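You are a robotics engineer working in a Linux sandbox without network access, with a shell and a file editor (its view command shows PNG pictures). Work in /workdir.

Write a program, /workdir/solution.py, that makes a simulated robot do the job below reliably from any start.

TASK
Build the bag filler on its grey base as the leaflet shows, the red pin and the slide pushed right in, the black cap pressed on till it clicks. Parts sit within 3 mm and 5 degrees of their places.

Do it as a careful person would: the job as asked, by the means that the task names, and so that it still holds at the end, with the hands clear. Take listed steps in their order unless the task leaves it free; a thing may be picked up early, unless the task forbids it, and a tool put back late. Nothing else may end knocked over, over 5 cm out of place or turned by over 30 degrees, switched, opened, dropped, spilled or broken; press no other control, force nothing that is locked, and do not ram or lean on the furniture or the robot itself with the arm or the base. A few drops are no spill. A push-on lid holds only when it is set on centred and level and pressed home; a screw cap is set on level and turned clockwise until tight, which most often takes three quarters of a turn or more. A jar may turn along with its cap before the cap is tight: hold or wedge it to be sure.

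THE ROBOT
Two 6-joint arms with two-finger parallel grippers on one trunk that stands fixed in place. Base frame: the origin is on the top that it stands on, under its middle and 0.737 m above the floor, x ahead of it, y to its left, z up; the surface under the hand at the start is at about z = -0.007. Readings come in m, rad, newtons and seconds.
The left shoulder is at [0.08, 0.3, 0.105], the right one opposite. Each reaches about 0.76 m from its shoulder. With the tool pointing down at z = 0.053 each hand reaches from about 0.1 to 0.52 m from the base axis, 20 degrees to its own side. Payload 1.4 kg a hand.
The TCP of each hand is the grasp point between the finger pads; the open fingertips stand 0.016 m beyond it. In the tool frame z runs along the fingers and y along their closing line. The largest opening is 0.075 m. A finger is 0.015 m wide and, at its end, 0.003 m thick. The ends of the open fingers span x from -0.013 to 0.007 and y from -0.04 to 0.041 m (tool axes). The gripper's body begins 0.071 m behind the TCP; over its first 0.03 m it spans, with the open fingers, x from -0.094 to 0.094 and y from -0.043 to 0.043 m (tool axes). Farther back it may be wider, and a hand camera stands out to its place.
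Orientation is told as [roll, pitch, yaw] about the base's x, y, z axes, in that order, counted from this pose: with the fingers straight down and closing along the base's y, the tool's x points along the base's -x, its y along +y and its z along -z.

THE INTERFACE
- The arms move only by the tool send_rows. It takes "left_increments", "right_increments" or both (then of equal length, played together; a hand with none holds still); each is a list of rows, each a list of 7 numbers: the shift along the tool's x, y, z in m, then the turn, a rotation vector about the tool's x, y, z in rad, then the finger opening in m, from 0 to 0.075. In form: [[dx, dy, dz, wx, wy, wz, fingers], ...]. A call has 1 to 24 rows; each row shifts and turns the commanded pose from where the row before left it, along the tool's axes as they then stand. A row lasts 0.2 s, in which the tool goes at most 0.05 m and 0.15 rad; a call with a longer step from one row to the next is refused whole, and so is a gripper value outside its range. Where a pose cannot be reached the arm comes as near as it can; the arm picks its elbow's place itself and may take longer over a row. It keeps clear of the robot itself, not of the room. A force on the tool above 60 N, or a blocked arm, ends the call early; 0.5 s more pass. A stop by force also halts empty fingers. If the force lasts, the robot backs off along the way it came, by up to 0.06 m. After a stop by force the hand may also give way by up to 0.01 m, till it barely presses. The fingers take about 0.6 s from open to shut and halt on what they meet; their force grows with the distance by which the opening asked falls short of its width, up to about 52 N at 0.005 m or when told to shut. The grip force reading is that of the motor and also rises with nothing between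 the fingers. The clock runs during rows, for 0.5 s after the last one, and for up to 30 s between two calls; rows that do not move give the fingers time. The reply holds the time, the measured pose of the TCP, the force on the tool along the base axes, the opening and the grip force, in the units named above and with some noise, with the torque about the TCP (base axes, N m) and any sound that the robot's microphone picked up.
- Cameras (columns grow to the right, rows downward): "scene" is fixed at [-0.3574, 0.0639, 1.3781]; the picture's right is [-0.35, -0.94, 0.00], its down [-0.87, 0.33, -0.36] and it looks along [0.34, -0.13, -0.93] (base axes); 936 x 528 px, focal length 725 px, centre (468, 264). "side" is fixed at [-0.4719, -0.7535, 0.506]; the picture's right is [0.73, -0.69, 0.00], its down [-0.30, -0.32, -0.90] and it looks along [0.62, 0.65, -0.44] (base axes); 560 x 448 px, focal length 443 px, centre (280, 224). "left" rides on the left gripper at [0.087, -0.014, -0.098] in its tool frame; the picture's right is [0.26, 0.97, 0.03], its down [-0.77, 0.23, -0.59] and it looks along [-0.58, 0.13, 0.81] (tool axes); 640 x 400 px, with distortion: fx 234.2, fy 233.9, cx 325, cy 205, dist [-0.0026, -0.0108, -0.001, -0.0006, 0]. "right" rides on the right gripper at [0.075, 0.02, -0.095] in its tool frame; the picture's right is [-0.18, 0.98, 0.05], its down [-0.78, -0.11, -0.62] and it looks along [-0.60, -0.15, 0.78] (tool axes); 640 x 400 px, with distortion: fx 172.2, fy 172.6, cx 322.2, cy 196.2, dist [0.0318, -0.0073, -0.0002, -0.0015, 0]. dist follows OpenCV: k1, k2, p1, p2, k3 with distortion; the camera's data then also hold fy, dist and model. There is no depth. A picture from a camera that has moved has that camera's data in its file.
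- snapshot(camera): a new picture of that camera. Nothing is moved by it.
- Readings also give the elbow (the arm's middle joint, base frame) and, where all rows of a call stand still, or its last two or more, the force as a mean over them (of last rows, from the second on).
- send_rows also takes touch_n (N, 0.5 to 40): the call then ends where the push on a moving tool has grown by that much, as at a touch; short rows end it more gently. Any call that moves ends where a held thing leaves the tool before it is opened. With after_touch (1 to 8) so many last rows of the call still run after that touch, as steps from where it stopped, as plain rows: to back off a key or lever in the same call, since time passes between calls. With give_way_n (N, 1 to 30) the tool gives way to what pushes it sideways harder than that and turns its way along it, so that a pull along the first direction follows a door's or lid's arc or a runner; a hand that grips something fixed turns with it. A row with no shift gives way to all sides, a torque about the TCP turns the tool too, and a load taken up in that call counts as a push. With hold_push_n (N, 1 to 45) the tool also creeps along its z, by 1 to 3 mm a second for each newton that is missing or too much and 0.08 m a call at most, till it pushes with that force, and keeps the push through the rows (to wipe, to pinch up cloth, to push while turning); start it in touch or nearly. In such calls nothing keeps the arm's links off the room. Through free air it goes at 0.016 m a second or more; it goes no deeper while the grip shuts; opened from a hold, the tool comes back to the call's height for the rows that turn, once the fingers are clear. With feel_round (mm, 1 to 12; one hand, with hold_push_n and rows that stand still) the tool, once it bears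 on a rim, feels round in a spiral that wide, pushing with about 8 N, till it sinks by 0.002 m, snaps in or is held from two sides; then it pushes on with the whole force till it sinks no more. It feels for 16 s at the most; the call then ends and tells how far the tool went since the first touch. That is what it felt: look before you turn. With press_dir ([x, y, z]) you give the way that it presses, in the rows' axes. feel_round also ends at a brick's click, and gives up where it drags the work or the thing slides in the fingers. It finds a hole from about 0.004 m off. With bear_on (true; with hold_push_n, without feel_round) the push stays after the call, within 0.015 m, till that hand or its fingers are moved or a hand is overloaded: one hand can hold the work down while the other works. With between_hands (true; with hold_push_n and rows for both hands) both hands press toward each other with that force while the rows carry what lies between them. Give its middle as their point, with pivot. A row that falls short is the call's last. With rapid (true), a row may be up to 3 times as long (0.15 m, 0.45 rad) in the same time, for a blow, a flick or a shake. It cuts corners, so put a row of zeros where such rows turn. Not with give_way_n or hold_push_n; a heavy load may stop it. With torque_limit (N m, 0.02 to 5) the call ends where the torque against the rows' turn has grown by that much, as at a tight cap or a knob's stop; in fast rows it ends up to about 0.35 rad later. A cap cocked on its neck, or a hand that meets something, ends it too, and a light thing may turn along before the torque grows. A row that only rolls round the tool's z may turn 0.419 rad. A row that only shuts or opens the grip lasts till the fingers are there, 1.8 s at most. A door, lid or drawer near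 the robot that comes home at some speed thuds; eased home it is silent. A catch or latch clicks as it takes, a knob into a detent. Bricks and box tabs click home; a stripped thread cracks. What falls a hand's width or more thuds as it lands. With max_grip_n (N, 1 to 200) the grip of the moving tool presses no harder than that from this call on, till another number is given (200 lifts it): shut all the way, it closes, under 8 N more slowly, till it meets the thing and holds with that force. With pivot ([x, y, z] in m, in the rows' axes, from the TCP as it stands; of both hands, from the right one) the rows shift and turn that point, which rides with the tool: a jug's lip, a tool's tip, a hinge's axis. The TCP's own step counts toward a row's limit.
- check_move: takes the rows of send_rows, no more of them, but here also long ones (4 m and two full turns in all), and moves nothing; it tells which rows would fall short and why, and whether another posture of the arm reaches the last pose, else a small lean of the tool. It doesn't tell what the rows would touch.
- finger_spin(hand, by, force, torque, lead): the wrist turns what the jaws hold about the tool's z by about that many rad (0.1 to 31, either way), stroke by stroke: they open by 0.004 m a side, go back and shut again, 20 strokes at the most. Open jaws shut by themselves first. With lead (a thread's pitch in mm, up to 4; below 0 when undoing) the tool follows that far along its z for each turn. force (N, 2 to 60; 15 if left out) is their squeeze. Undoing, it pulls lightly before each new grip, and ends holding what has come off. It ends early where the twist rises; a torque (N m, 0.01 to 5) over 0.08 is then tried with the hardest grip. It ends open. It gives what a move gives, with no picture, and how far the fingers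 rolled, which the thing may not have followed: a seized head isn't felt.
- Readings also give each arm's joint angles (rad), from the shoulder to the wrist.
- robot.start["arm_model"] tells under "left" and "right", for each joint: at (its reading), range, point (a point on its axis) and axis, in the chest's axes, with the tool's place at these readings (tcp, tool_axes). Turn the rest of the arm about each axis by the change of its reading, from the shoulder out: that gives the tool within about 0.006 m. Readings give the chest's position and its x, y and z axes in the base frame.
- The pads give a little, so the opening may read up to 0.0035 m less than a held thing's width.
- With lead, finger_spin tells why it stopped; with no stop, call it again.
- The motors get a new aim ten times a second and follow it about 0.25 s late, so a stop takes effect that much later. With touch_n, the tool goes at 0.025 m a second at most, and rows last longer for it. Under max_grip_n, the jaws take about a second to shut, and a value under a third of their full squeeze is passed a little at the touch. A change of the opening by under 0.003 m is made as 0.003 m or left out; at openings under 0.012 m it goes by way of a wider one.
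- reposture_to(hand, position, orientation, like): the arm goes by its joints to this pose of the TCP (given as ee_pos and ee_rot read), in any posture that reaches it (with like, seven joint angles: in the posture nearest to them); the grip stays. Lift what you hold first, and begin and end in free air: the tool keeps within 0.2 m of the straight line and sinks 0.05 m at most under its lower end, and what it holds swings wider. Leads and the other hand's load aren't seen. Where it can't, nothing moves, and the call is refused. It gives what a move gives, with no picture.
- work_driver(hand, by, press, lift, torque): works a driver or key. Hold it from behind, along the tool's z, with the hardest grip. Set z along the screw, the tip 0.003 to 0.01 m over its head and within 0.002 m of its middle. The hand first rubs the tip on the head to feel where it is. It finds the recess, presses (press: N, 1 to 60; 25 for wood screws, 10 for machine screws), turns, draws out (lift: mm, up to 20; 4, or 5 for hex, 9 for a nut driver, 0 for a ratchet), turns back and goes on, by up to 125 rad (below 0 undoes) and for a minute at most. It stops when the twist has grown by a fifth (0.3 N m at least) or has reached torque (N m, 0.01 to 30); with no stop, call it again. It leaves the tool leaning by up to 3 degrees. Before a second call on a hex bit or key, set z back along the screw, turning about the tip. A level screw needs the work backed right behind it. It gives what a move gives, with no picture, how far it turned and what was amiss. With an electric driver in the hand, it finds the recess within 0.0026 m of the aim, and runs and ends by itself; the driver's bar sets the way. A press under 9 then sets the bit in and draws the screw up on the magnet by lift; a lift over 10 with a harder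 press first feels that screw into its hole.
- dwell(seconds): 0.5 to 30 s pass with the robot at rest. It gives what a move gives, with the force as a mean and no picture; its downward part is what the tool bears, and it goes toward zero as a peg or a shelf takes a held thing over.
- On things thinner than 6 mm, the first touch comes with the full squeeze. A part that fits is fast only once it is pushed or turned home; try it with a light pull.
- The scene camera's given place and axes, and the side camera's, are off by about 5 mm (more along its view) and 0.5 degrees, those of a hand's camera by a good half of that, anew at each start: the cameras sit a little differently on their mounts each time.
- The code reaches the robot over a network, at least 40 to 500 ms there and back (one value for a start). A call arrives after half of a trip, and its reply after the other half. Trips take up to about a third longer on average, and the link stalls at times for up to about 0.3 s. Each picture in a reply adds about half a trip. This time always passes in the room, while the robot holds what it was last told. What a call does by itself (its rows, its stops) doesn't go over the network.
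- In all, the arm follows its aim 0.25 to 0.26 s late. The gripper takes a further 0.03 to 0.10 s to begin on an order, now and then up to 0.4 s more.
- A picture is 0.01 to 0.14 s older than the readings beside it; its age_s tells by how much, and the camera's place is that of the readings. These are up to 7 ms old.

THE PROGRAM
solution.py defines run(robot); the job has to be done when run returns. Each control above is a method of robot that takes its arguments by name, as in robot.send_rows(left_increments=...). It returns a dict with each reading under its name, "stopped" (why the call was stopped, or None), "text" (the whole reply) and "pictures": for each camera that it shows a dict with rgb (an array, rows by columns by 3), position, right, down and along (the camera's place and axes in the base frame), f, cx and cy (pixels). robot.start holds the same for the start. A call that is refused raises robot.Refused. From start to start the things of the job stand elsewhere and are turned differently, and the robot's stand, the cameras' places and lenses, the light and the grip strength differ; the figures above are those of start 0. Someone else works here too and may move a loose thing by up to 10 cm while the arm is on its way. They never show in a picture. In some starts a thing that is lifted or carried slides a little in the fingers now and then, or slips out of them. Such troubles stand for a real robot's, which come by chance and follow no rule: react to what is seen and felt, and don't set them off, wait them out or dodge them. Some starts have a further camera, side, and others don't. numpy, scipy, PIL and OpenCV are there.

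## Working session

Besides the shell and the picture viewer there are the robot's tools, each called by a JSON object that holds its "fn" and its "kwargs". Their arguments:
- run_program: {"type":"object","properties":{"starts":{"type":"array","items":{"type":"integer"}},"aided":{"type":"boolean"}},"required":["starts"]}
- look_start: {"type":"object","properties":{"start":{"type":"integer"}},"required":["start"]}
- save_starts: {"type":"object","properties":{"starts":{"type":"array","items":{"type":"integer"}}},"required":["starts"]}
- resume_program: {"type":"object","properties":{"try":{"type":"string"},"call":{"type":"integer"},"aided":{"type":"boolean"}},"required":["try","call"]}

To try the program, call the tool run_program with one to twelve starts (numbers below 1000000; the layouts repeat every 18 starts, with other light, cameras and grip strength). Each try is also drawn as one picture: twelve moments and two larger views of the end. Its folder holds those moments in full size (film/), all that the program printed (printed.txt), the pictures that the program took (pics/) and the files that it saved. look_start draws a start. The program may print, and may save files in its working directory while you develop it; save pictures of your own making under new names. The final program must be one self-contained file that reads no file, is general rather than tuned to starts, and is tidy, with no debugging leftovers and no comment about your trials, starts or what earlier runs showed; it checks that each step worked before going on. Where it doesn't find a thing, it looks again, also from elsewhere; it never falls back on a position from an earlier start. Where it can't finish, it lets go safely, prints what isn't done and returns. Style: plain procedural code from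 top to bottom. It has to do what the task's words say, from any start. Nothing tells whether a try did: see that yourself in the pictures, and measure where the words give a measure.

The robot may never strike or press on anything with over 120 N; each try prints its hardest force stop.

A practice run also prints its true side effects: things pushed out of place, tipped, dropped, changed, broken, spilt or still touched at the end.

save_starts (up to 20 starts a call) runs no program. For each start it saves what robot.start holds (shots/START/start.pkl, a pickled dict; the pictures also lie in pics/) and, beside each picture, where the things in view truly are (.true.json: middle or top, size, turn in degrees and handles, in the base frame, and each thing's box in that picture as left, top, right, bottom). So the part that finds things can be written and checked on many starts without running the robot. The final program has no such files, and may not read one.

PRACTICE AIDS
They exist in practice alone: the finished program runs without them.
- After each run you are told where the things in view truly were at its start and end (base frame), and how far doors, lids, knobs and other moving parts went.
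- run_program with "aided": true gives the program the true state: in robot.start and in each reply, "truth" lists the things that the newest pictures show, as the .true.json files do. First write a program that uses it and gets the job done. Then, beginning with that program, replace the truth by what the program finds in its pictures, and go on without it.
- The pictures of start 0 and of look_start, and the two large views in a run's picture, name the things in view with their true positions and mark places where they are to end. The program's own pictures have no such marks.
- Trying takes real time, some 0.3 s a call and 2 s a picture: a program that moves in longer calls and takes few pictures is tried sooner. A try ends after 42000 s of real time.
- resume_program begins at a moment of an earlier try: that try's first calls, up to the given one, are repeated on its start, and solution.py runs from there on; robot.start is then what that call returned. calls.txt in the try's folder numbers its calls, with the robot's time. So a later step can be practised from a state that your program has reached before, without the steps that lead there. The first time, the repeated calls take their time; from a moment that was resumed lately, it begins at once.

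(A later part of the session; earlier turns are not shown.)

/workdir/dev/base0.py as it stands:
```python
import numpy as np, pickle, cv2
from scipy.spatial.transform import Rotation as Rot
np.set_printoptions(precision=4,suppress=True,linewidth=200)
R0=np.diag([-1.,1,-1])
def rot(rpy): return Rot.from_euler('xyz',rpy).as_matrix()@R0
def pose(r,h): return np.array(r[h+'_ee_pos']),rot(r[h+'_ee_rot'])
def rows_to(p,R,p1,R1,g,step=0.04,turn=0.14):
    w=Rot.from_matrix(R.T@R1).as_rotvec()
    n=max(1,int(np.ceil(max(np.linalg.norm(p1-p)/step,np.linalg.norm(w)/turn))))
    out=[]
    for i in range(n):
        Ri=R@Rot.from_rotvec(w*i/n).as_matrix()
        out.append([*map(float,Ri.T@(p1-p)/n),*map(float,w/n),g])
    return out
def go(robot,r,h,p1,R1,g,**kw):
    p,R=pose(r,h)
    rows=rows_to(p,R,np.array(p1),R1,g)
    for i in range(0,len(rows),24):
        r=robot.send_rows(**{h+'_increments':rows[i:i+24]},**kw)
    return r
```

{"fn": "run_program", "kwargs": {"starts": [1]}}

```text
start 1: the program ran to its end; ended at 25 s after 34 calls; force stops 0; side effects: none; picture: runs/002_start1/film.png
truly, at the start (base frame, m): filler base middle [0.248, 0.185, 0.021], turned -81.0 degrees; spill dish middle [0.39, 0.224, 0.001], turned -98.0 degrees; filler column middle [0.325, 0.657, 0.075], turned -163.0 degrees; red locking pin middle [0.153, 0.521, 0.015], turned -85.0 degrees; filler head middle [0.255, 0.429, 0.031], turned -120.0 degrees; bag spout middle [0.041, 0.107, 0.018], turned 58.0 degrees; portion slide middle [0.275, -0.023, 0.012], turned 12.0 degrees; slide cover middle [0.381, -0.039, 0.002], turned 176.0 degrees; cracker hopper middle [0.531, -0.109, 0.033], turned 123.0 degrees; hopper lid middle [0.417, 0.073, 0.005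], turned -93.0 degrees; column cap middle [0.137, 0.401, 0.006], turned 10.0 degrees; jaw cover middle [0.36, -0.311, -0.004], turned 10.0 degrees; brass terminal nut middle [0.371, -0.362, -0.002], turned -82.0 degrees; insulating bar middle [0.389, -0.219, -0.003], turned 11.0 degrees; filler leaflet middle [0.567, 0.268, 0.124], turned -80.0 degrees; black arm grip middle [0.561, -0.245, 0.0], turned -81.0 degrees
truly, at the end (base frame, m): filler base middle [0.248, 0.185, 0.021], turned -81.0 degrees; spill dish middle [0.39, 0.224, 0.001], turned -98.0 degrees; filler column middle [0.325, 0.657, 0.075], turned -163.0 degrees; red locking pin middle [0.153, 0.521, 0.015], turned -85.0 degrees; filler head middle [0.255, 0.429, 0.031], turned -120.0 degrees; bag spout middle [0.041, 0.107, 0.018], turned 58.0 degrees; portion slide middle [0.275, -0.023, 0.012], turned 12.0 degrees; slide cover middle [0.381, -0.039, 0.002], turned 176.0 degrees; cracker hopper middle [0.531, -0.109, 0.033], turned 123.0 degrees; hopper lid middle [0.417, 0.073, 0.005], turned -93.0 degrees; column cap middle [0.137, 0.401, 0.006], turned 10.0 degrees; jaw cover middle [0.36, -0.311, -0.004], turned 10.0 degrees; brass terminal nut middle [0.371, -0.362, -0.002], turned -82.0 degrees; insulating bar middle [0.389, -0.219, -0.003], turned 11.0 degrees; filler leaflet middle [0.567, 0.268, 0.124], turned -80.0 degrees; black arm grip middle [0.561, -0.245, 0.0], turned -81.0 degrees
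9]
right_elbow: [0.196, -0.2993, 0.342]
left joints allow a turn about the tool's z of: [2.094, -2.094]
chest position: [-0.0001, 0.0001, 0.1048]
chest axes: [[1.0, 0.0, 0.0], [0.0, 1.0, 0.0], [0.0, 0.0, 1.0]]
clock: 4.1
left_ee_pos: [0.3778, 0.2835, 0.1554]
left_ee_rot: [-0.003, 0.023, -0.002]
left_wrist_force: [1.5, 0.9, 0.2]
left_torque: [-0.03, -0.04, -0.05]
left_opening: 0.075
left_gripper_force: 0.0
left_joint angles: [0.044, 0.387, 0.0, 1.244, 1.532, 1.566, 0.042]
left_elbow: [0.1791, 0.2949, 0.3499]
left hand out of reach, approached as far as the arm can: row 2 (row 2: joint 4 at its end (1 is at the shoulder); short by 0.016 m and 0.0 rad)
right_ee_pos: [0.3949, -0.2956, 0.1228]
right_ee_rot: [0.007, 0.037, 0.0]
right_wrist_force: [0.7, -0.3, 0.4]
right_torque: [-0.03, 0.01, -0.03]
right_opening: 0.075
right_gripper_force: 0.0
right_joint angles: [0.009, 0.456, 0.0, 1.278, 1.443, 1.564, 0.009]
right_elbow: [0.196, -0.2993, 0.342]
left joints allow a turn about the tool's z of: [2.094, -2.094]
chest position: [-0.0001, 0.0001, 0.1048]
chest axes: [[1.0, 0.0, 0.0], [0.0, 1.0, 0.0], [0.0, 0.0, 1.0]]
0.16 0.3 6.1 None [-0.0056  0.0001  0.0059] [ -0.2292 -50.363   10.1986] [-5.3, -1.9, -4.1]
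0.08 0.3 7.5 None [-0.0012  0.0006  0.0025] [ -0.1146 -50.5349   9.9122] [-6.4, -0.2, -4.5]
0 0.3 8.9 None [ 0.0035 -0.0008  0.0027] [  0.1146 -50.4776   9.7403] [-5.0, 1.8, -4.3]
-0.08 0.3 10.1 None [-0.0002  0.0061  0.0056] [ -1.3751 -51.1078  11.0008] [-5.0, 2.3, -2.4]
-0.16 0.3 11.1 None [-0.0144  0.0834  0.0012] [ -0.9167 -50.363   10.7143] [-1.1, 0.4, -0.3]
-0.16 0.21 12.7 None [-0.0004 -0.0015 -0.003 ] [  0.5157 -49.2171   9.7403] [5.1, -3.0, 2.4]
-0.08 0.21 14.1 None [-0.0005 -0.0013 -0.0063] [  1.0313 -49.9046   9.9122] [4.9, -3.6, 2.2]
0 0.21 15.5 None [ 0.0013 -0.0003 -0.001 ] [ -0.4011 -49.389   10.1986] [0.6, -1.0, 0.3]
0.08 0.21 16.8 None [ 0.0003  0.0019 -0.0008] [ -0.2292 -49.9046  10.1986] [3.4, 0.5, 1.6]
0.16 0.21 18.0 None [-0.0001  0.001  -0.001 ] [ -0.2865 -50.1911  10.4851] [0.0, -0.3, -0.1]
0.16 0.13 19.2 None [0.0012 0.0007 0.0013] [ -0.2292 -50.1911   9.9122] [4.1, 0.7, 2.0]
0.08 0.13 20.6 None [-0.0037  0.0007  0.0011] [  0.1146 -50.3057   9.2246] [-0.1, 0.9, 1.1]
0 0.13 22.0 None [0.0005 0.0016 0.0034] [  0.1146 -50.4203   9.9695] [0.6, 1.1, 0.5]
-0.08 0.13 23.4 None [ 0.0021 -0.0015 -0.0012] [  0.     -50.3057  10.0841] [-3.2, 2.5, -1.1]
-0.16 0.13 24.6 None [ 0.0014 -0.0003  0.0016] [ -0.2865 -49.79    10.0841] [-4.2, 3.9, -2.8]
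taken
```

```bash
cd /workdir; ls runs/002_start1 runs/002_start1/pics | head -30 | tr '\n' ' '; ls runs; head -12 runs/002_start1/printed.txt; head -5 runs/002_start1/calls.txt | cut -c1-200; python3 -c "
import cv2,numpy as np,pickle
p=pickle.load(open('runs/002_start1/leaf.pkl','rb'))
ims=[q['rgb'][::-1,::-1,::-1] for q in p]
cv2.imwrite('v/a.png',np.vstack([np.hstack(ims[i:i+3]) for i in (0,3,6,9,12)]))
"
```

```text
runs/002_start1: calls.txt film film.png leaf.pkl pics printed.txt solution.py  runs/002_start1/pics: 000_left.json 000_left.png 000_right.json 000_right.png 000_scene.json 000_scene.png 000_side.json 000_side.png 007_left.json 007_left.png 009_left.json 009_left.png 011_left.json 011_left.png 013_left.json 013_left.png 015_left.json 015_left.png 018_left.json 018_left.png 002_start1
[0.3969 0.2959 0.1243]
1.0 [0.3969 0.2957 0.1243] [-0.005, 0.015, 0.002] []
2.0 [0.3969 0.2957 0.1243] [-0.005, 0.015, 0.002] []
3.1 [0.3969 0.2957 0.1243] [-0.005, 0.015, 0.002] []
clock: 3.1
left_ee_pos: [0.3969, 0.2957, 0.1243]
left_ee_rot: [-0.005, 0.015, 0.002]
left_wrist_force: [-0.4, 0.4, -0.5]
left_mean force: [0.1, -0.2, -0.09]
left_torque: [-0.02, 0.01, -0.02]
left_opening: 0.075
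left_gripper_force: 0.0
1 1.0 s send_rows
2 2.0 s send_rows
3 3.1 s send_rows
4 4.1 s send_rows
5 6.1 s send_rows
```

View /workdir/v/a.png

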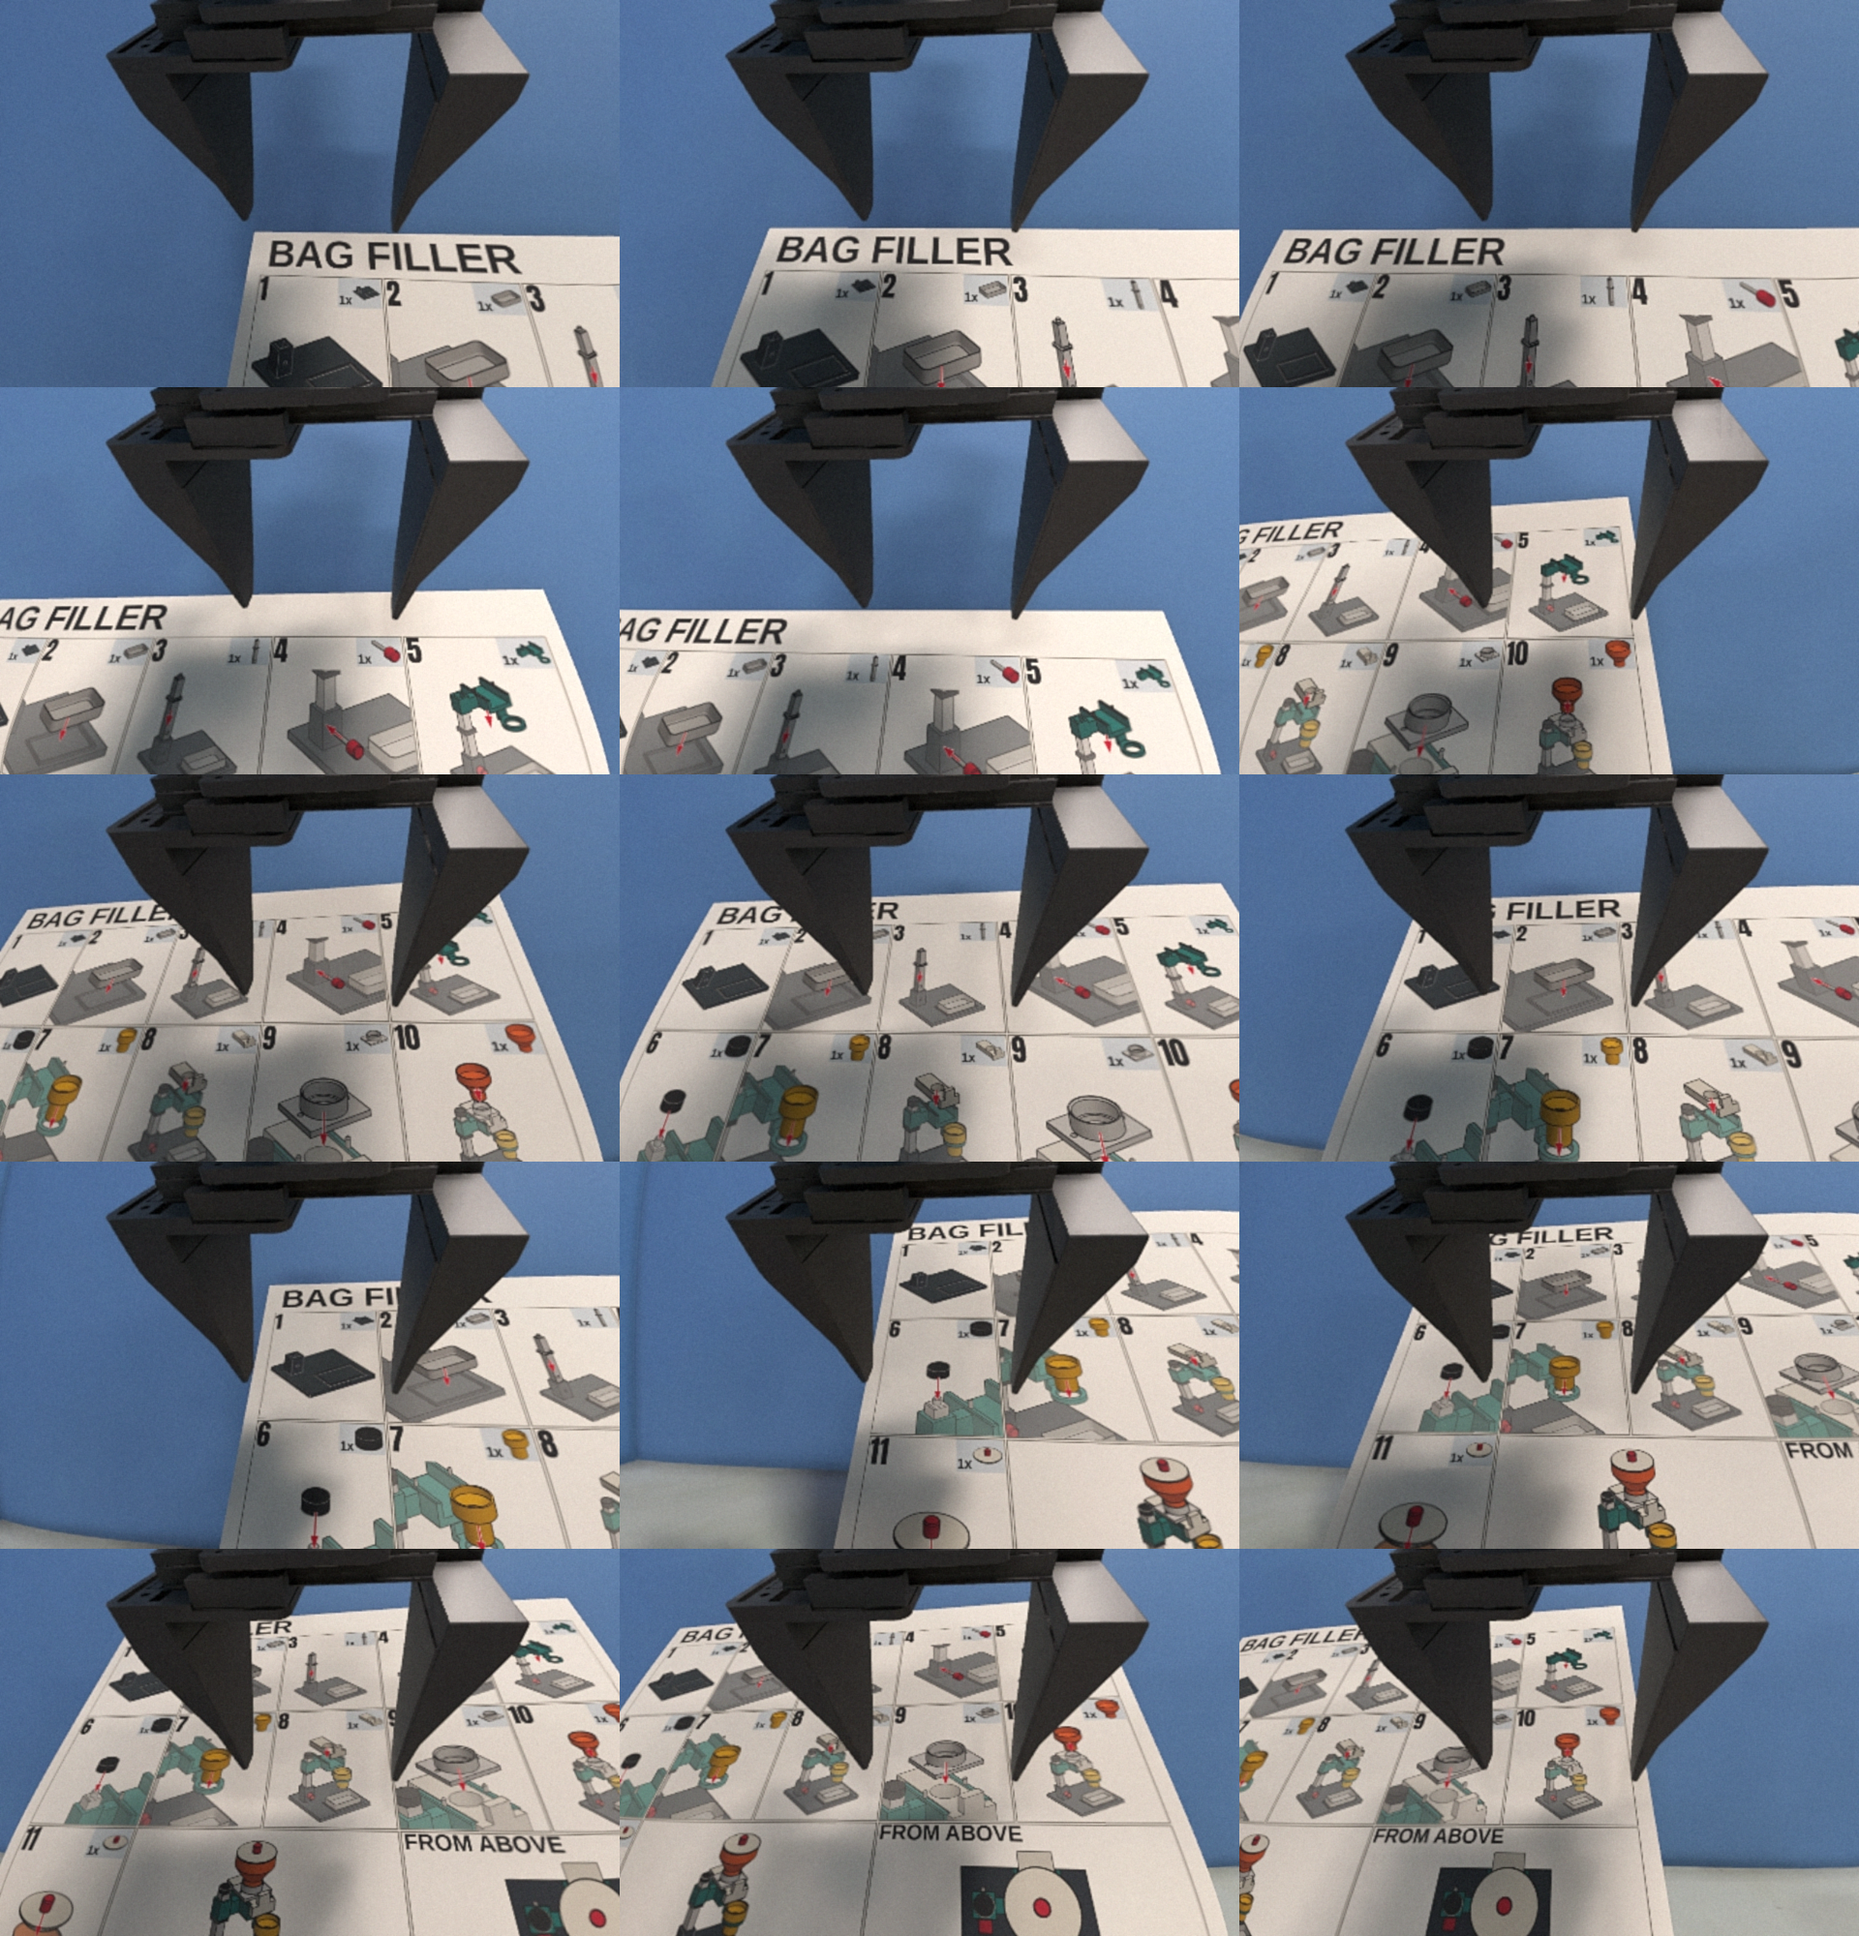

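```bash
cd /workdir; cat dev/base0.py > solution.py; cat >> solution.py <<'E'
def run(robot):
    r=robot.start
    h='left'
    yaw=np.radians(10)
    c=np.array([0.567,0.268,0]); ex=np.array([np.cos(yaw),np.sin(yaw),0]); ey=np.array([-np.sin(yaw),np.cos(yaw),0])
    up=ex*np.sin(np.radians(27))+np.array([0,0,np.cos(np.radians(27))])
    n=np.cross(up,ey); n=n if n[0]<0 else -n
    o=c-ex*0.0965+np.array([0,0,-0.009])
    pics=[]
    r=go(robot,r,h,[0.42,0.3,0.2],rot([0,-0.6,yaw]),0.075)
    for v,us in ((0.245,(0.16,0.08,0,-0.08,-0.16)),(0.155,(-0.16,-0.08,0,0.08,0.16)),(0.068,(0.16,0.04,-0.12))):
        for u in us:
            p=o+up*v+ey*u+n*0.032
            R=rot([0,-np.radians(42),yaw])
            r=go(robot,r,h,p,R,0.075)
            r=go(robot,r,h,p,R,0.075)
            s=robot.snapshot(camera='left')
            pics.append(s['pictures']['left'])
    pickle.dump(pics,open('leaf.pkl','wb'))
E
```

```text
(no output)
```

{"fn": "run_program", "kwargs": {"starts": [1]}}

```text
start 1: the program ran to its end; ended at 31 s after 40 calls; force stops 0; side effects: none; picture: runs/003_start1/film.png
truly, at the start (base frame, m): filler base middle [0.248, 0.185, 0.021], turned -81.0 degrees; spill dish middle [0.39, 0.224, 0.001], turned -98.0 degrees; filler column middle [0.325, 0.657, 0.075], turned -163.0 degrees; red locking pin middle [0.153, 0.521, 0.015], turned -85.0 degrees; filler head middle [0.255, 0.429, 0.031], turned -120.0 degrees; bag spout middle [0.041, 0.107, 0.018], turned 58.0 degrees; portion slide middle [0.275, -0.023, 0.012], turned 12.0 degrees; slide cover middle [0.381, -0.039, 0.002], turned 176.0 degrees; cracker hopper middle [0.531, -0.109, 0.033], turned 123.0 degrees; hopper lid middle [0.417, 0.073, 0.005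], turned -93.0 degrees; column cap middle [0.137, 0.401, 0.006], turned 10.0 degrees; jaw cover middle [0.36, -0.311, -0.004], turned 10.0 degrees; brass terminal nut middle [0.371, -0.362, -0.002], turned -82.0 degrees; insulating bar middle [0.389, -0.219, -0.003], turned 11.0 degrees; filler leaflet middle [0.567, 0.268, 0.124], turned -80.0 degrees; black arm grip middle [0.561, -0.245, 0.0], turned -81.0 degrees
truly, at the end (base frame, m): filler base middle [0.248, 0.185, 0.021], turned -81.0 degrees; spill dish middle [0.39, 0.224, 0.001], turned -98.0 degrees; filler column middle [0.325, 0.657, 0.075], turned -163.0 degrees; red locking pin middle [0.153, 0.521, 0.015], turned -85.0 degrees; filler head middle [0.255, 0.429, 0.031], turned -120.0 degrees; bag spout middle [0.041, 0.107, 0.018], turned 58.0 degrees; portion slide middle [0.275, -0.023, 0.012], turned 12.0 degrees; slide cover middle [0.381, -0.039, 0.002], turned 176.0 degrees; cracker hopper middle [0.531, -0.109, 0.033], turned 123.0 degrees; hopper lid middle [0.417, 0.073, 0.005], turned -93.0 degrees; column cap middle [0.137, 0.401, 0.006], turned 10.0 degrees; jaw cover middle [0.36, -0.311, -0.004], turned 10.0 degrees; brass terminal nut middle [0.371, -0.362, -0.002], turned -82.0 degrees; filler leaflet middle [0.567, 0.268, 0.124], turned -80.0 degrees; insulating bar middle [0.389, -0.219, -0.003], turned 11.0 degrees; black arm grip middle [0.561, -0.245, 0.0], turned -81.0 degrees
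```

```bash
cd /workdir; cat > dev/rect.py <<'E'
import cv2,numpy as np,pickle
P=pickle.load(open('runs/003_start1/leaf.pkl','rb'))
yaw=np.radians(10)
c=np.array([0.567,0.268,0]); ex=np.array([np.cos(yaw),np.sin(yaw),0]); ey=np.array([-np.sin(yaw),np.cos(yaw),0])
up=ex*np.sin(np.radians(27))+np.array([0,0,np.cos(np.radians(27))])
o=c-ex*0.0965+np.array([0,0,-0.009])
L=[(v,u) for v,us in ((0.245,(0.16,0.08,0,-0.08,-0.16)),(0.155,(-0.16,-0.08,0,0.08,0.16)),(0.068,(0.16,0.04,-0.12))) for u in us]
out={}
for (v,u),p in zip(L,P):
    a,b=np.meshgrid(np.linspace(u+0.05,u-0.05,480),np.linspace(v+0.035,v-0.075,520))
    X=o+a[...,None]*ey+b[...,None]*up-p['position']
    X=X@np.array([p['right'],p['down'],p['along']]).T
    K=np.array([[p['f'],0,p['cx']],[0,p['fy'],p['cy']],[0,0,1]])
    uv=cv2.projectPoints(X.reshape(-1,3),np.zeros(3),np.zeros(3),K,p['dist'])[0].reshape(520,480,2).astype('f4')
    im=cv2.remap(p['rgb'][...,::-1].copy(),uv[...,0],uv[...,1],cv2.INTER_CUBIC)
    out[v,u]=np.clip((im/255.)**0.7*255,0,255).astype('u1')
k=sorted(out,key=lambda t:(-t[0],-t[1]))[1:]
cv2.imwrite('v/a.png',np.vstack([np.hstack([out[j] for j in k[i:i+4]]) for i in (0,4,8)]))
E
python3 dev/rect.py
```

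```text
(no output)
```

View /workdir/v/a.png

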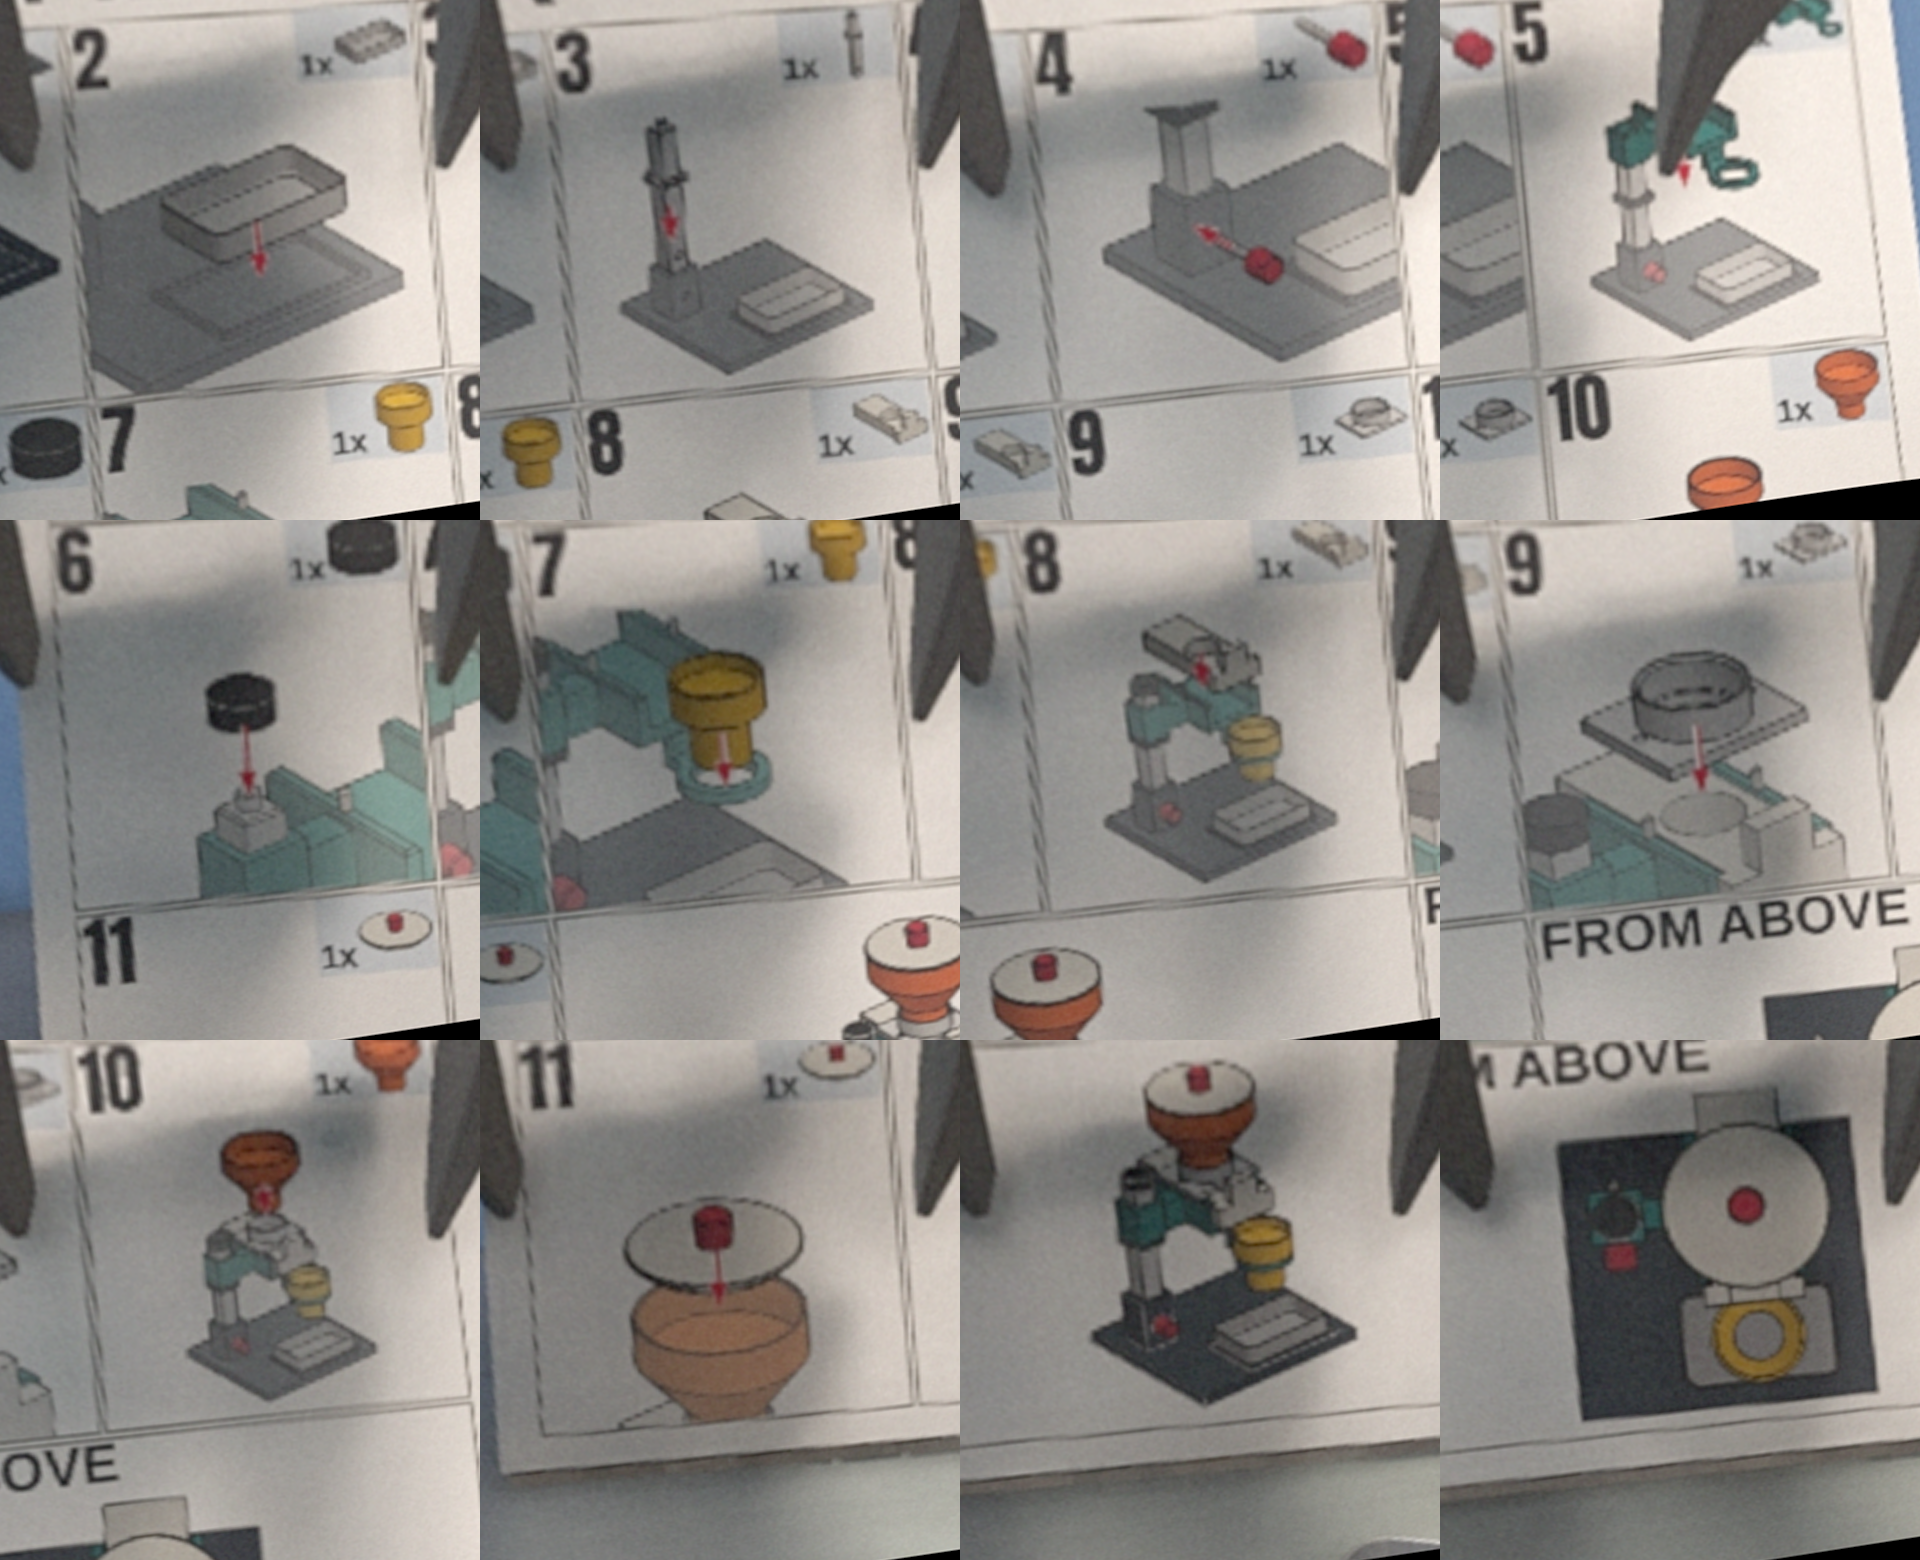

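```bash
cd /workdir
python3 -c "
import pickle,numpy as np
from scipy.spatial.transform import Rotation as Rot
np.set_printoptions(precision=4,suppress=True,linewidth=200)
for s in (0,1,10):
  d=pickle.load(open(f'shots/{s}/start.pkl','rb'))
  for h in ('left','right'):
    m=d['arm_model'][h]; P=np.array(m['point']);A=np.array(m['axis']);q=np.array(m['at'])
    tcp=np.array(m['tcp']);T=np.array(m['tool_axes']).T
    z=np.array([0,0,0,np.pi/2,0,np.pi/2,0])
    for i in range(7):
        if i==2: continue
        R=Rot.from_rotvec(A[i]/np.linalg.norm(A[i])*(z[i]-q[i])).as_matrix()
        c=P[i].copy()
        P[i+1:]=(P[i+1:]-c)@R.T+c;A[i+1:]=A[i+1:]@R.T;tcp=R@(tcp-c)+c;T=R@T
    print(s,h,P[:,[0,2]].ravel(),P[-1,1],tcp,d['chest position']);
    if s==0: print(A.round(2).tolist(),T.round(3).tolist())
"
```

```text
0 left [ 0.06   -0.0409  0.08    0.      0.08    0.      0.08    0.2641  0.325   0.324   0.399   0.3635  0.4342  0.324 ] 0.3000187892184825 [0.5652 0.3001 0.2801] [0.0, -0.0001, 0.1051]
[[0.0, 0.0, -1.0], [-0.0, 1.0, 0.0], [0.0, 0.0, 0.0], [-0.0, 1.0, 0.0], [-0.0, 1.0, 0.0], [-0.0, -0.0, 1.0], [-1.0, -0.0, -0.0]] [[0.0, -0.0, 1.0], [0.0, 1.0, 0.0], [-1.0, 0.0, 0.0]]
0 right [ 0.06   -0.0409  0.08    0.      0.08    0.      0.08    0.264   0.325   0.324   0.399   0.3634  0.4343  0.3239] -0.30005847244182465 [ 0.5653 -0.3     0.28  ] [0.0, -0.0001, 0.1051]
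[[0.0, 0.0, 1.0], [0.0, 1.0, 0.0], [0.0, 0.0, 0.0], [0.0, 1.0, 0.0], [0.0, 1.0, 0.0], [0.0, -0.0, -1.0], [1.0, -0.0, -0.0]] [[-0.0, 0.0, 1.0], [0.0, 1.0, -0.0], [-1.0, 0.0, -0.0]]
1 left [ 0.06   -0.0409  0.08    0.      0.08    0.      0.08    0.2641  0.325   0.324   0.399   0.3635  0.4343  0.324 ] 0.2999494595605235 [0.5653 0.3    0.28  ] [-0.0001, 0.0001, 0.1048]
1 right [ 0.06   -0.0409  0.08    0.      0.08    0.      0.08    0.264   0.325   0.324   0.399   0.3634  0.4343  0.324 ] -0.30000195286400927 [ 0.5653 -0.3     0.2799] [-0.0001, 0.0001, 0.1048]
10 left [ 0.06   -0.0409  0.08    0.      0.08    0.      0.08    0.264   0.325   0.3241  0.399   0.3635  0.4343  0.324 ] 0.29999343364593645 [0.5653 0.3    0.2801] [0.0003, -0.0001, 0.1051]
10 right [ 0.06   -0.0409  0.08    0.      0.08    0.      0.08    0.264   0.325   0.3241  0.399   0.3635  0.4343  0.3241] -0.30000490298677274 [ 0.5653 -0.3     0.2801] [0.0003, -0.0001, 0.1051]
```

{"fn": "save_starts", "kwargs": {"starts": [18,19,20,24,29,36,42,47]}}

```text
shots/18: start.pkl, pics/000_scene.true.json, pics/000_right.true.json, pics/000_left.true.json, pics/000_side.true.json
shots/19: start.pkl, pics/000_scene.true.json, pics/000_right.true.json, pics/000_left.true.json, pics/000_side.true.json
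shots/20: start.pkl, pics/000_scene.true.json, pics/000_right.true.json, pics/000_left.true.json, pics/000_side.true.json
shots/24: start.pkl, pics/000_scene.true.json, pics/000_right.true.json, pics/000_left.true.json, pics/000_side.true.json
shots/29: start.pkl, pics/000_scene.true.json, pics/000_right.true.json, pics/000_left.true.json, pics/000_side.true.json
shots/36: start.pkl, pics/000_scene.true.json, pics/000_right.true.json, pics/000_left.true.json, pics/000_side.true.json
start 42: the simulator could not run this start; take another
shots/47: start.pkl, pics/000_scene.true.json, pics/000_right.true.json, pics/000_left.true.json, pics/000_side.true.json
```

```bash
cd /workdir; python3 -c "
import json,glob
N=['filler base','spill dish','filler column','red locking pin','filler head','bag spout','portion slide','slide cover','column cap']
for s in (0,18,36,1,19,2,20,24,11,29,47):
    t={x['name']:x for x in json.load(open(f'shots/{s}/pics/000_scene.true.json'))['things']}
    print(s,' '.join('%s(%.2f %.2f %d%s)'%(n.split()[-1][:4],*t[n]['centre'][:2],t[n]['yaw'],' t%d'%t[n]['tilt'] if t[n]['tilt'] else '') for n in N if n in t))
"
```

```text
0 base(0.24 -0.12 76) dish(0.05 -0.15 15) colu(0.05 0.14 -128) pin(0.22 0.25 -96 t90) head(0.34 0.19 24) spou(-0.03 -0.45 -32) slid(0.21 -0.29 -145) cove(0.39 -0.02 1) cap(0.19 0.13 12)
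18 base(0.24 -0.12 76) dish(0.05 -0.15 15) colu(0.05 0.14 -128) pin(0.22 0.25 -96 t90) head(0.34 0.19 24) spou(-0.03 -0.45 -32) slid(0.21 -0.29 -145) cove(0.39 -0.02 1) cap(0.19 0.13 12)
36 base(0.24 -0.12 76) dish(0.05 -0.15 15) colu(0.05 0.14 -128) pin(0.22 0.25 -96 t90) head(0.34 0.19 24) spou(-0.03 -0.45 -32) slid(0.21 -0.29 -145) cove(0.39 -0.02 1) cap(0.19 0.13 12)
1 base(0.25 0.18 -81) dish(0.39 0.22 -98) colu(0.33 0.66 -163) pin(0.15 0.52 -85 t90) head(0.26 0.43 -120) spou(0.04 0.11 58) slid(0.28 -0.02 12) cove(0.38 -0.04 176) cap(0.14 0.40 10)
19 base(0.25 0.18 -81) dish(0.39 0.22 -98) colu(0.33 0.66 -163) pin(0.15 0.52 -85 t90) head(0.26 0.43 -120) spou(0.04 0.11 58) slid(0.28 -0.02 12) cove(0.38 -0.04 176) cap(0.14 0.40 10)
2 base(0.34 0.08 -102) dish(0.31 -0.23 61) colu(0.50 0.42 123) pin(0.37 0.42 -102 t90) head(0.38 0.28 171 t20) spou(0.17 -0.04 -120) slid(0.16 -0.16 -170) cove(0.46 -0.02 -105) cap(0.20 0.37 27)
20 base(0.34 0.08 -102) dish(0.31 -0.23 61) colu(0.50 0.42 123) pin(0.37 0.42 -102 t90) head(0.38 0.28 170 t20) spou(0.17 -0.04 -120) slid(0.16 -0.16 -170) cove(0.46 -0.02 -105) cap(0.20 0.37 27)
24 base(0.33 0.12 -88) dish(0.21 -0.02 -177) colu(0.38 0.25 68 t1) pin(0.26 0.44 -88 t90) head(0.50 0.57 154 t15) spou(0.16 0.25 12) slid(0.37 -0.16 -14) cove(0.46 0.14 94) cap(0.26 0.28 136)
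11 base(0.29 -0.07 86) dish(0.45 -0.01 -96) colu(0.11 0.18 99 t84) pin(0.24 0.29 -91 t90) head(0.48 0.42 -110 t15) spou(0.43 -0.31 -109) slid(0.26 -0.37 -98) cove(0.15 -0.20 -107) cap(0.07 0.17 -155)
29 base(0.29 -0.07 86) dish(0.45 -0.01 -96) colu(0.11 0.13 24 t87) head(0.47 0.42 -106 t15) spou(0.43 -0.31 -109) slid(0.26 -0.37 -98) cove(0.15 -0.20 -107) cap(0.06 0.17 -152)
47 base(0.29 -0.07 86) dish(0.45 -0.01 -96) colu(0.11 0.15 116 t87) pin(0.24 0.29 -91 t90) head(0.48 0.42 -108 t15) spou(0.43 -0.31 -109) slid(0.26 -0.37 -98) cove(0.15 -0.20 -107) cap(0.06 0.17 -152)
```

```bash
cd /workdir
cat > dev/kin0.py <<'E'
SIDE={'left':1.0,'right':-1.0}
LOW=np.array([-2.55,-1.5,-1.53,-1.53,-1.53,-2.05]); HIGH=np.array([2.55,2.05,1.48,1.53,1.53,2.05])
T0=np.array([[0.,0,1],[0,1,0],[-1,0,0]])
def rx(a): c,s=np.cos(a),np.sin(a); return np.array([[1,0,0],[0,c,-s],[0,s,c]])
def ry(a): c,s=np.cos(a),np.sin(a); return np.array([[c,0,s],[0,1,0],[-s,0,c]])
def rz(a): c,s=np.cos(a),np.sin(a); return np.array([[c,-s,0],[s,c,0],[0,0,1]])
def joints(r,h):
    q=r[h+'_joint angles']; s=SIDE[h]
    return np.array([-s*q[0],q[1],q[3]-np.pi/2,q[4],s*(q[5]-np.pi/2),-s*q[6]])
def fk(h,a):
    R=rz(a[0]); p=np.array([0.06,0.3*SIDE[h],0.105])+R@[0.02,0,0]
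    R=R@ry(a[1]); p=p+R@[0,0,0.264]
    R=R@ry(a[2]); p=p+R@[0.245,0,0.06]
    R=R@ry(a[3]); p=p+R@[0.074,0,0]
    R=R@rz(a[4])@rx(a[5])@T0
    return p+R@[0.044,0,0.1663],R
def ik(h,p,R):
    w=p-R@[0.044,0,0.1663]-[0.06,0.3*SIDE[h],0.105]
    yaw=np.arctan2(w[1],w[0]); M=rz(-yaw)@R@T0.T
    wy=np.arcsin(np.clip(M[1,0],-1,1)); pitch=np.arctan2(-M[2,0],M[0,0]); roll=np.arctan2(-M[1,2],M[1,1])
    if pitch<-1.6: pitch+=2*np.pi
    r=np.hypot(w[0],w[1])-0.02-0.074*np.cos(pitch); z=w[2]+0.074*np.sin(pitch)
    L=np.hypot(0.245,0.06); d=np.hypot(r,z)
    c=(d*d-0.264**2-L*L)/(2*0.264*L)
    if abs(c)>1: return None
    b=np.arccos(c); sh=np.arctan2(r,z)-np.arctan2(L*np.sin(b),0.264+L*c); el=b-np.arctan2(0.245,0.06)
    a=np.array([yaw,sh,el,pitch-sh-el,wy,roll])
    return a if (a>LOW).all() and (a<HIGH).all() else None
E
cat dev/base0.py dev/kin0.py > /tmp/t.py; cat >> /tmp/t.py <<'E'
d=pickle.load(open('shots/10/start.pkl','rb'))
for h in SIDE:
    a=joints(d,h); print(a,fk(h,a)[0]-pose(d,h)[0],ik(h,*pose(d,h)))
print('min outward tilt by r (cols) and z (rows), roll 0 | max')
for z in (0.0,0.05,0.1,0.15,0.2,0.25,0.3,0.35):
    row=[]
    for r in np.arange(0.1,0.76,0.05):
        ok=[t for t in range(-60,100,2) if ik('left',np.array([0.06+r,0.3,z]),rot([0,-np.radians(t),0])) is not None]
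        row.append('%3d/%2d'%(ok[0],ok[-1]) if ok else '   -  ')
    print('%.2f'%z,' '.join(row))
E
python3 /tmp/t.py
cat dev/base0.py dev/kin0.py > solution.py; cat >> solution.py <<'E'
def run(robot):
    r=robot.start; h='left'
    R=rot([0,-0.3,0])
    r=go(robot,r,h,[0.36,0.25,0.2],R,0.075)
    for ax in range(3):
        p0,_=pose(r,h); out=[]
        for s in [1]*6+[-1]*10:
            d=np.zeros(3); d[ax]=0.001*s
            r=robot.send_rows(left_increments=[[*(R.T@d),0,0,0,0.075]])
            out.append((pose(r,h)[0]-p0)*1000)
        print('axis',ax); print(np.array(out).T.round(1))
    for ax in range(3):
        p0,R1=pose(r,h); out=[]
        for s in [1]*5+[-1]*7:
            d=np.zeros(3); d[ax]=np.radians(0.5)*s
            r=robot.send_rows(left_increments=[[0,0,0,*d,0.075]])
            out.append(np.degrees(Rot.from_matrix(R1.T@pose(r,h)[1]).as_rotvec())[ax])
        print('rot',ax,np.array(out).round(1))
    rng=np.random.default_rng(0)
    for k in range(8):
        p=np.array([0.36,0.25,0.2])+rng.uniform(-0.04,0.04,3); out=[]
        for i in range(5):
            r=go(robot,r,h,p,R,0.075); out+=[*((pose(r,h)[0]-p)*1000)]
        print(np.array(out).round(1))
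    print(r['text'])
    print(robot.check_move(left_increments=[[0,0,0.01,0,0,0,0.075]])['text'][:300])
E
```

```text
[ 1.084   0.375  -0.1558  1.346   0.0092  1.08  ] [-0.0004 -0.0001  0.0004] [ 1.0836  0.3762 -0.156   1.345   0.0087  1.0796]
[ 0.007   0.447  -0.2878  1.428   0.0048  0.009 ] [-0.0002 -0.0001 -0.0002] [ 0.0072  0.4476 -0.2894  1.4286  0.0051  0.0092]
min outward tilt by r (cols) and z (rows), roll 0 | max
0.00 -60/36 -60/48 -50/50 -40/56 -30/64 -22/76 -14/78  -4/82   8/86  18/92  30/98  42/98  56/98  72/98
0.05 -60/42 -48/52 -38/64 -30/66 -22/72 -16/84  -8/86   2/88  12/92  22/96  34/98  46/98  58/98  74/98
0.10 -30/48 -28/58 -24/70 -18/78 -14/82  -8/92   0/92   8/94  16/98  28/98  38/98  50/98  62/98  78/98
0.15   2/50  -6/66  -8/76  -6/90  -2/92   2/98   8/98  14/98  22/98  34/98  44/98  54/98  66/98  82/98
0.20  24/50  12/74   8/84   6/98   8/98  12/98  16/98  22/98  30/98  40/98  50/98  60/98  72/98  88/98
0.25  38/50  28/74  22/94  20/98  20/98  22/98  24/98  30/98  38/98  48/98  56/98  66/98  78/98  96/98
0.30  48/50  40/74  34/98  30/98  30/98  32/98  34/98  40/98  48/98  56/98  64/98  74/98  86/98    -  
0.35    -    50/74  44/98  42/98  40/98  42/98  44/98  50/98  56/98  64/98  72/98  82/98  94/98    -  
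```

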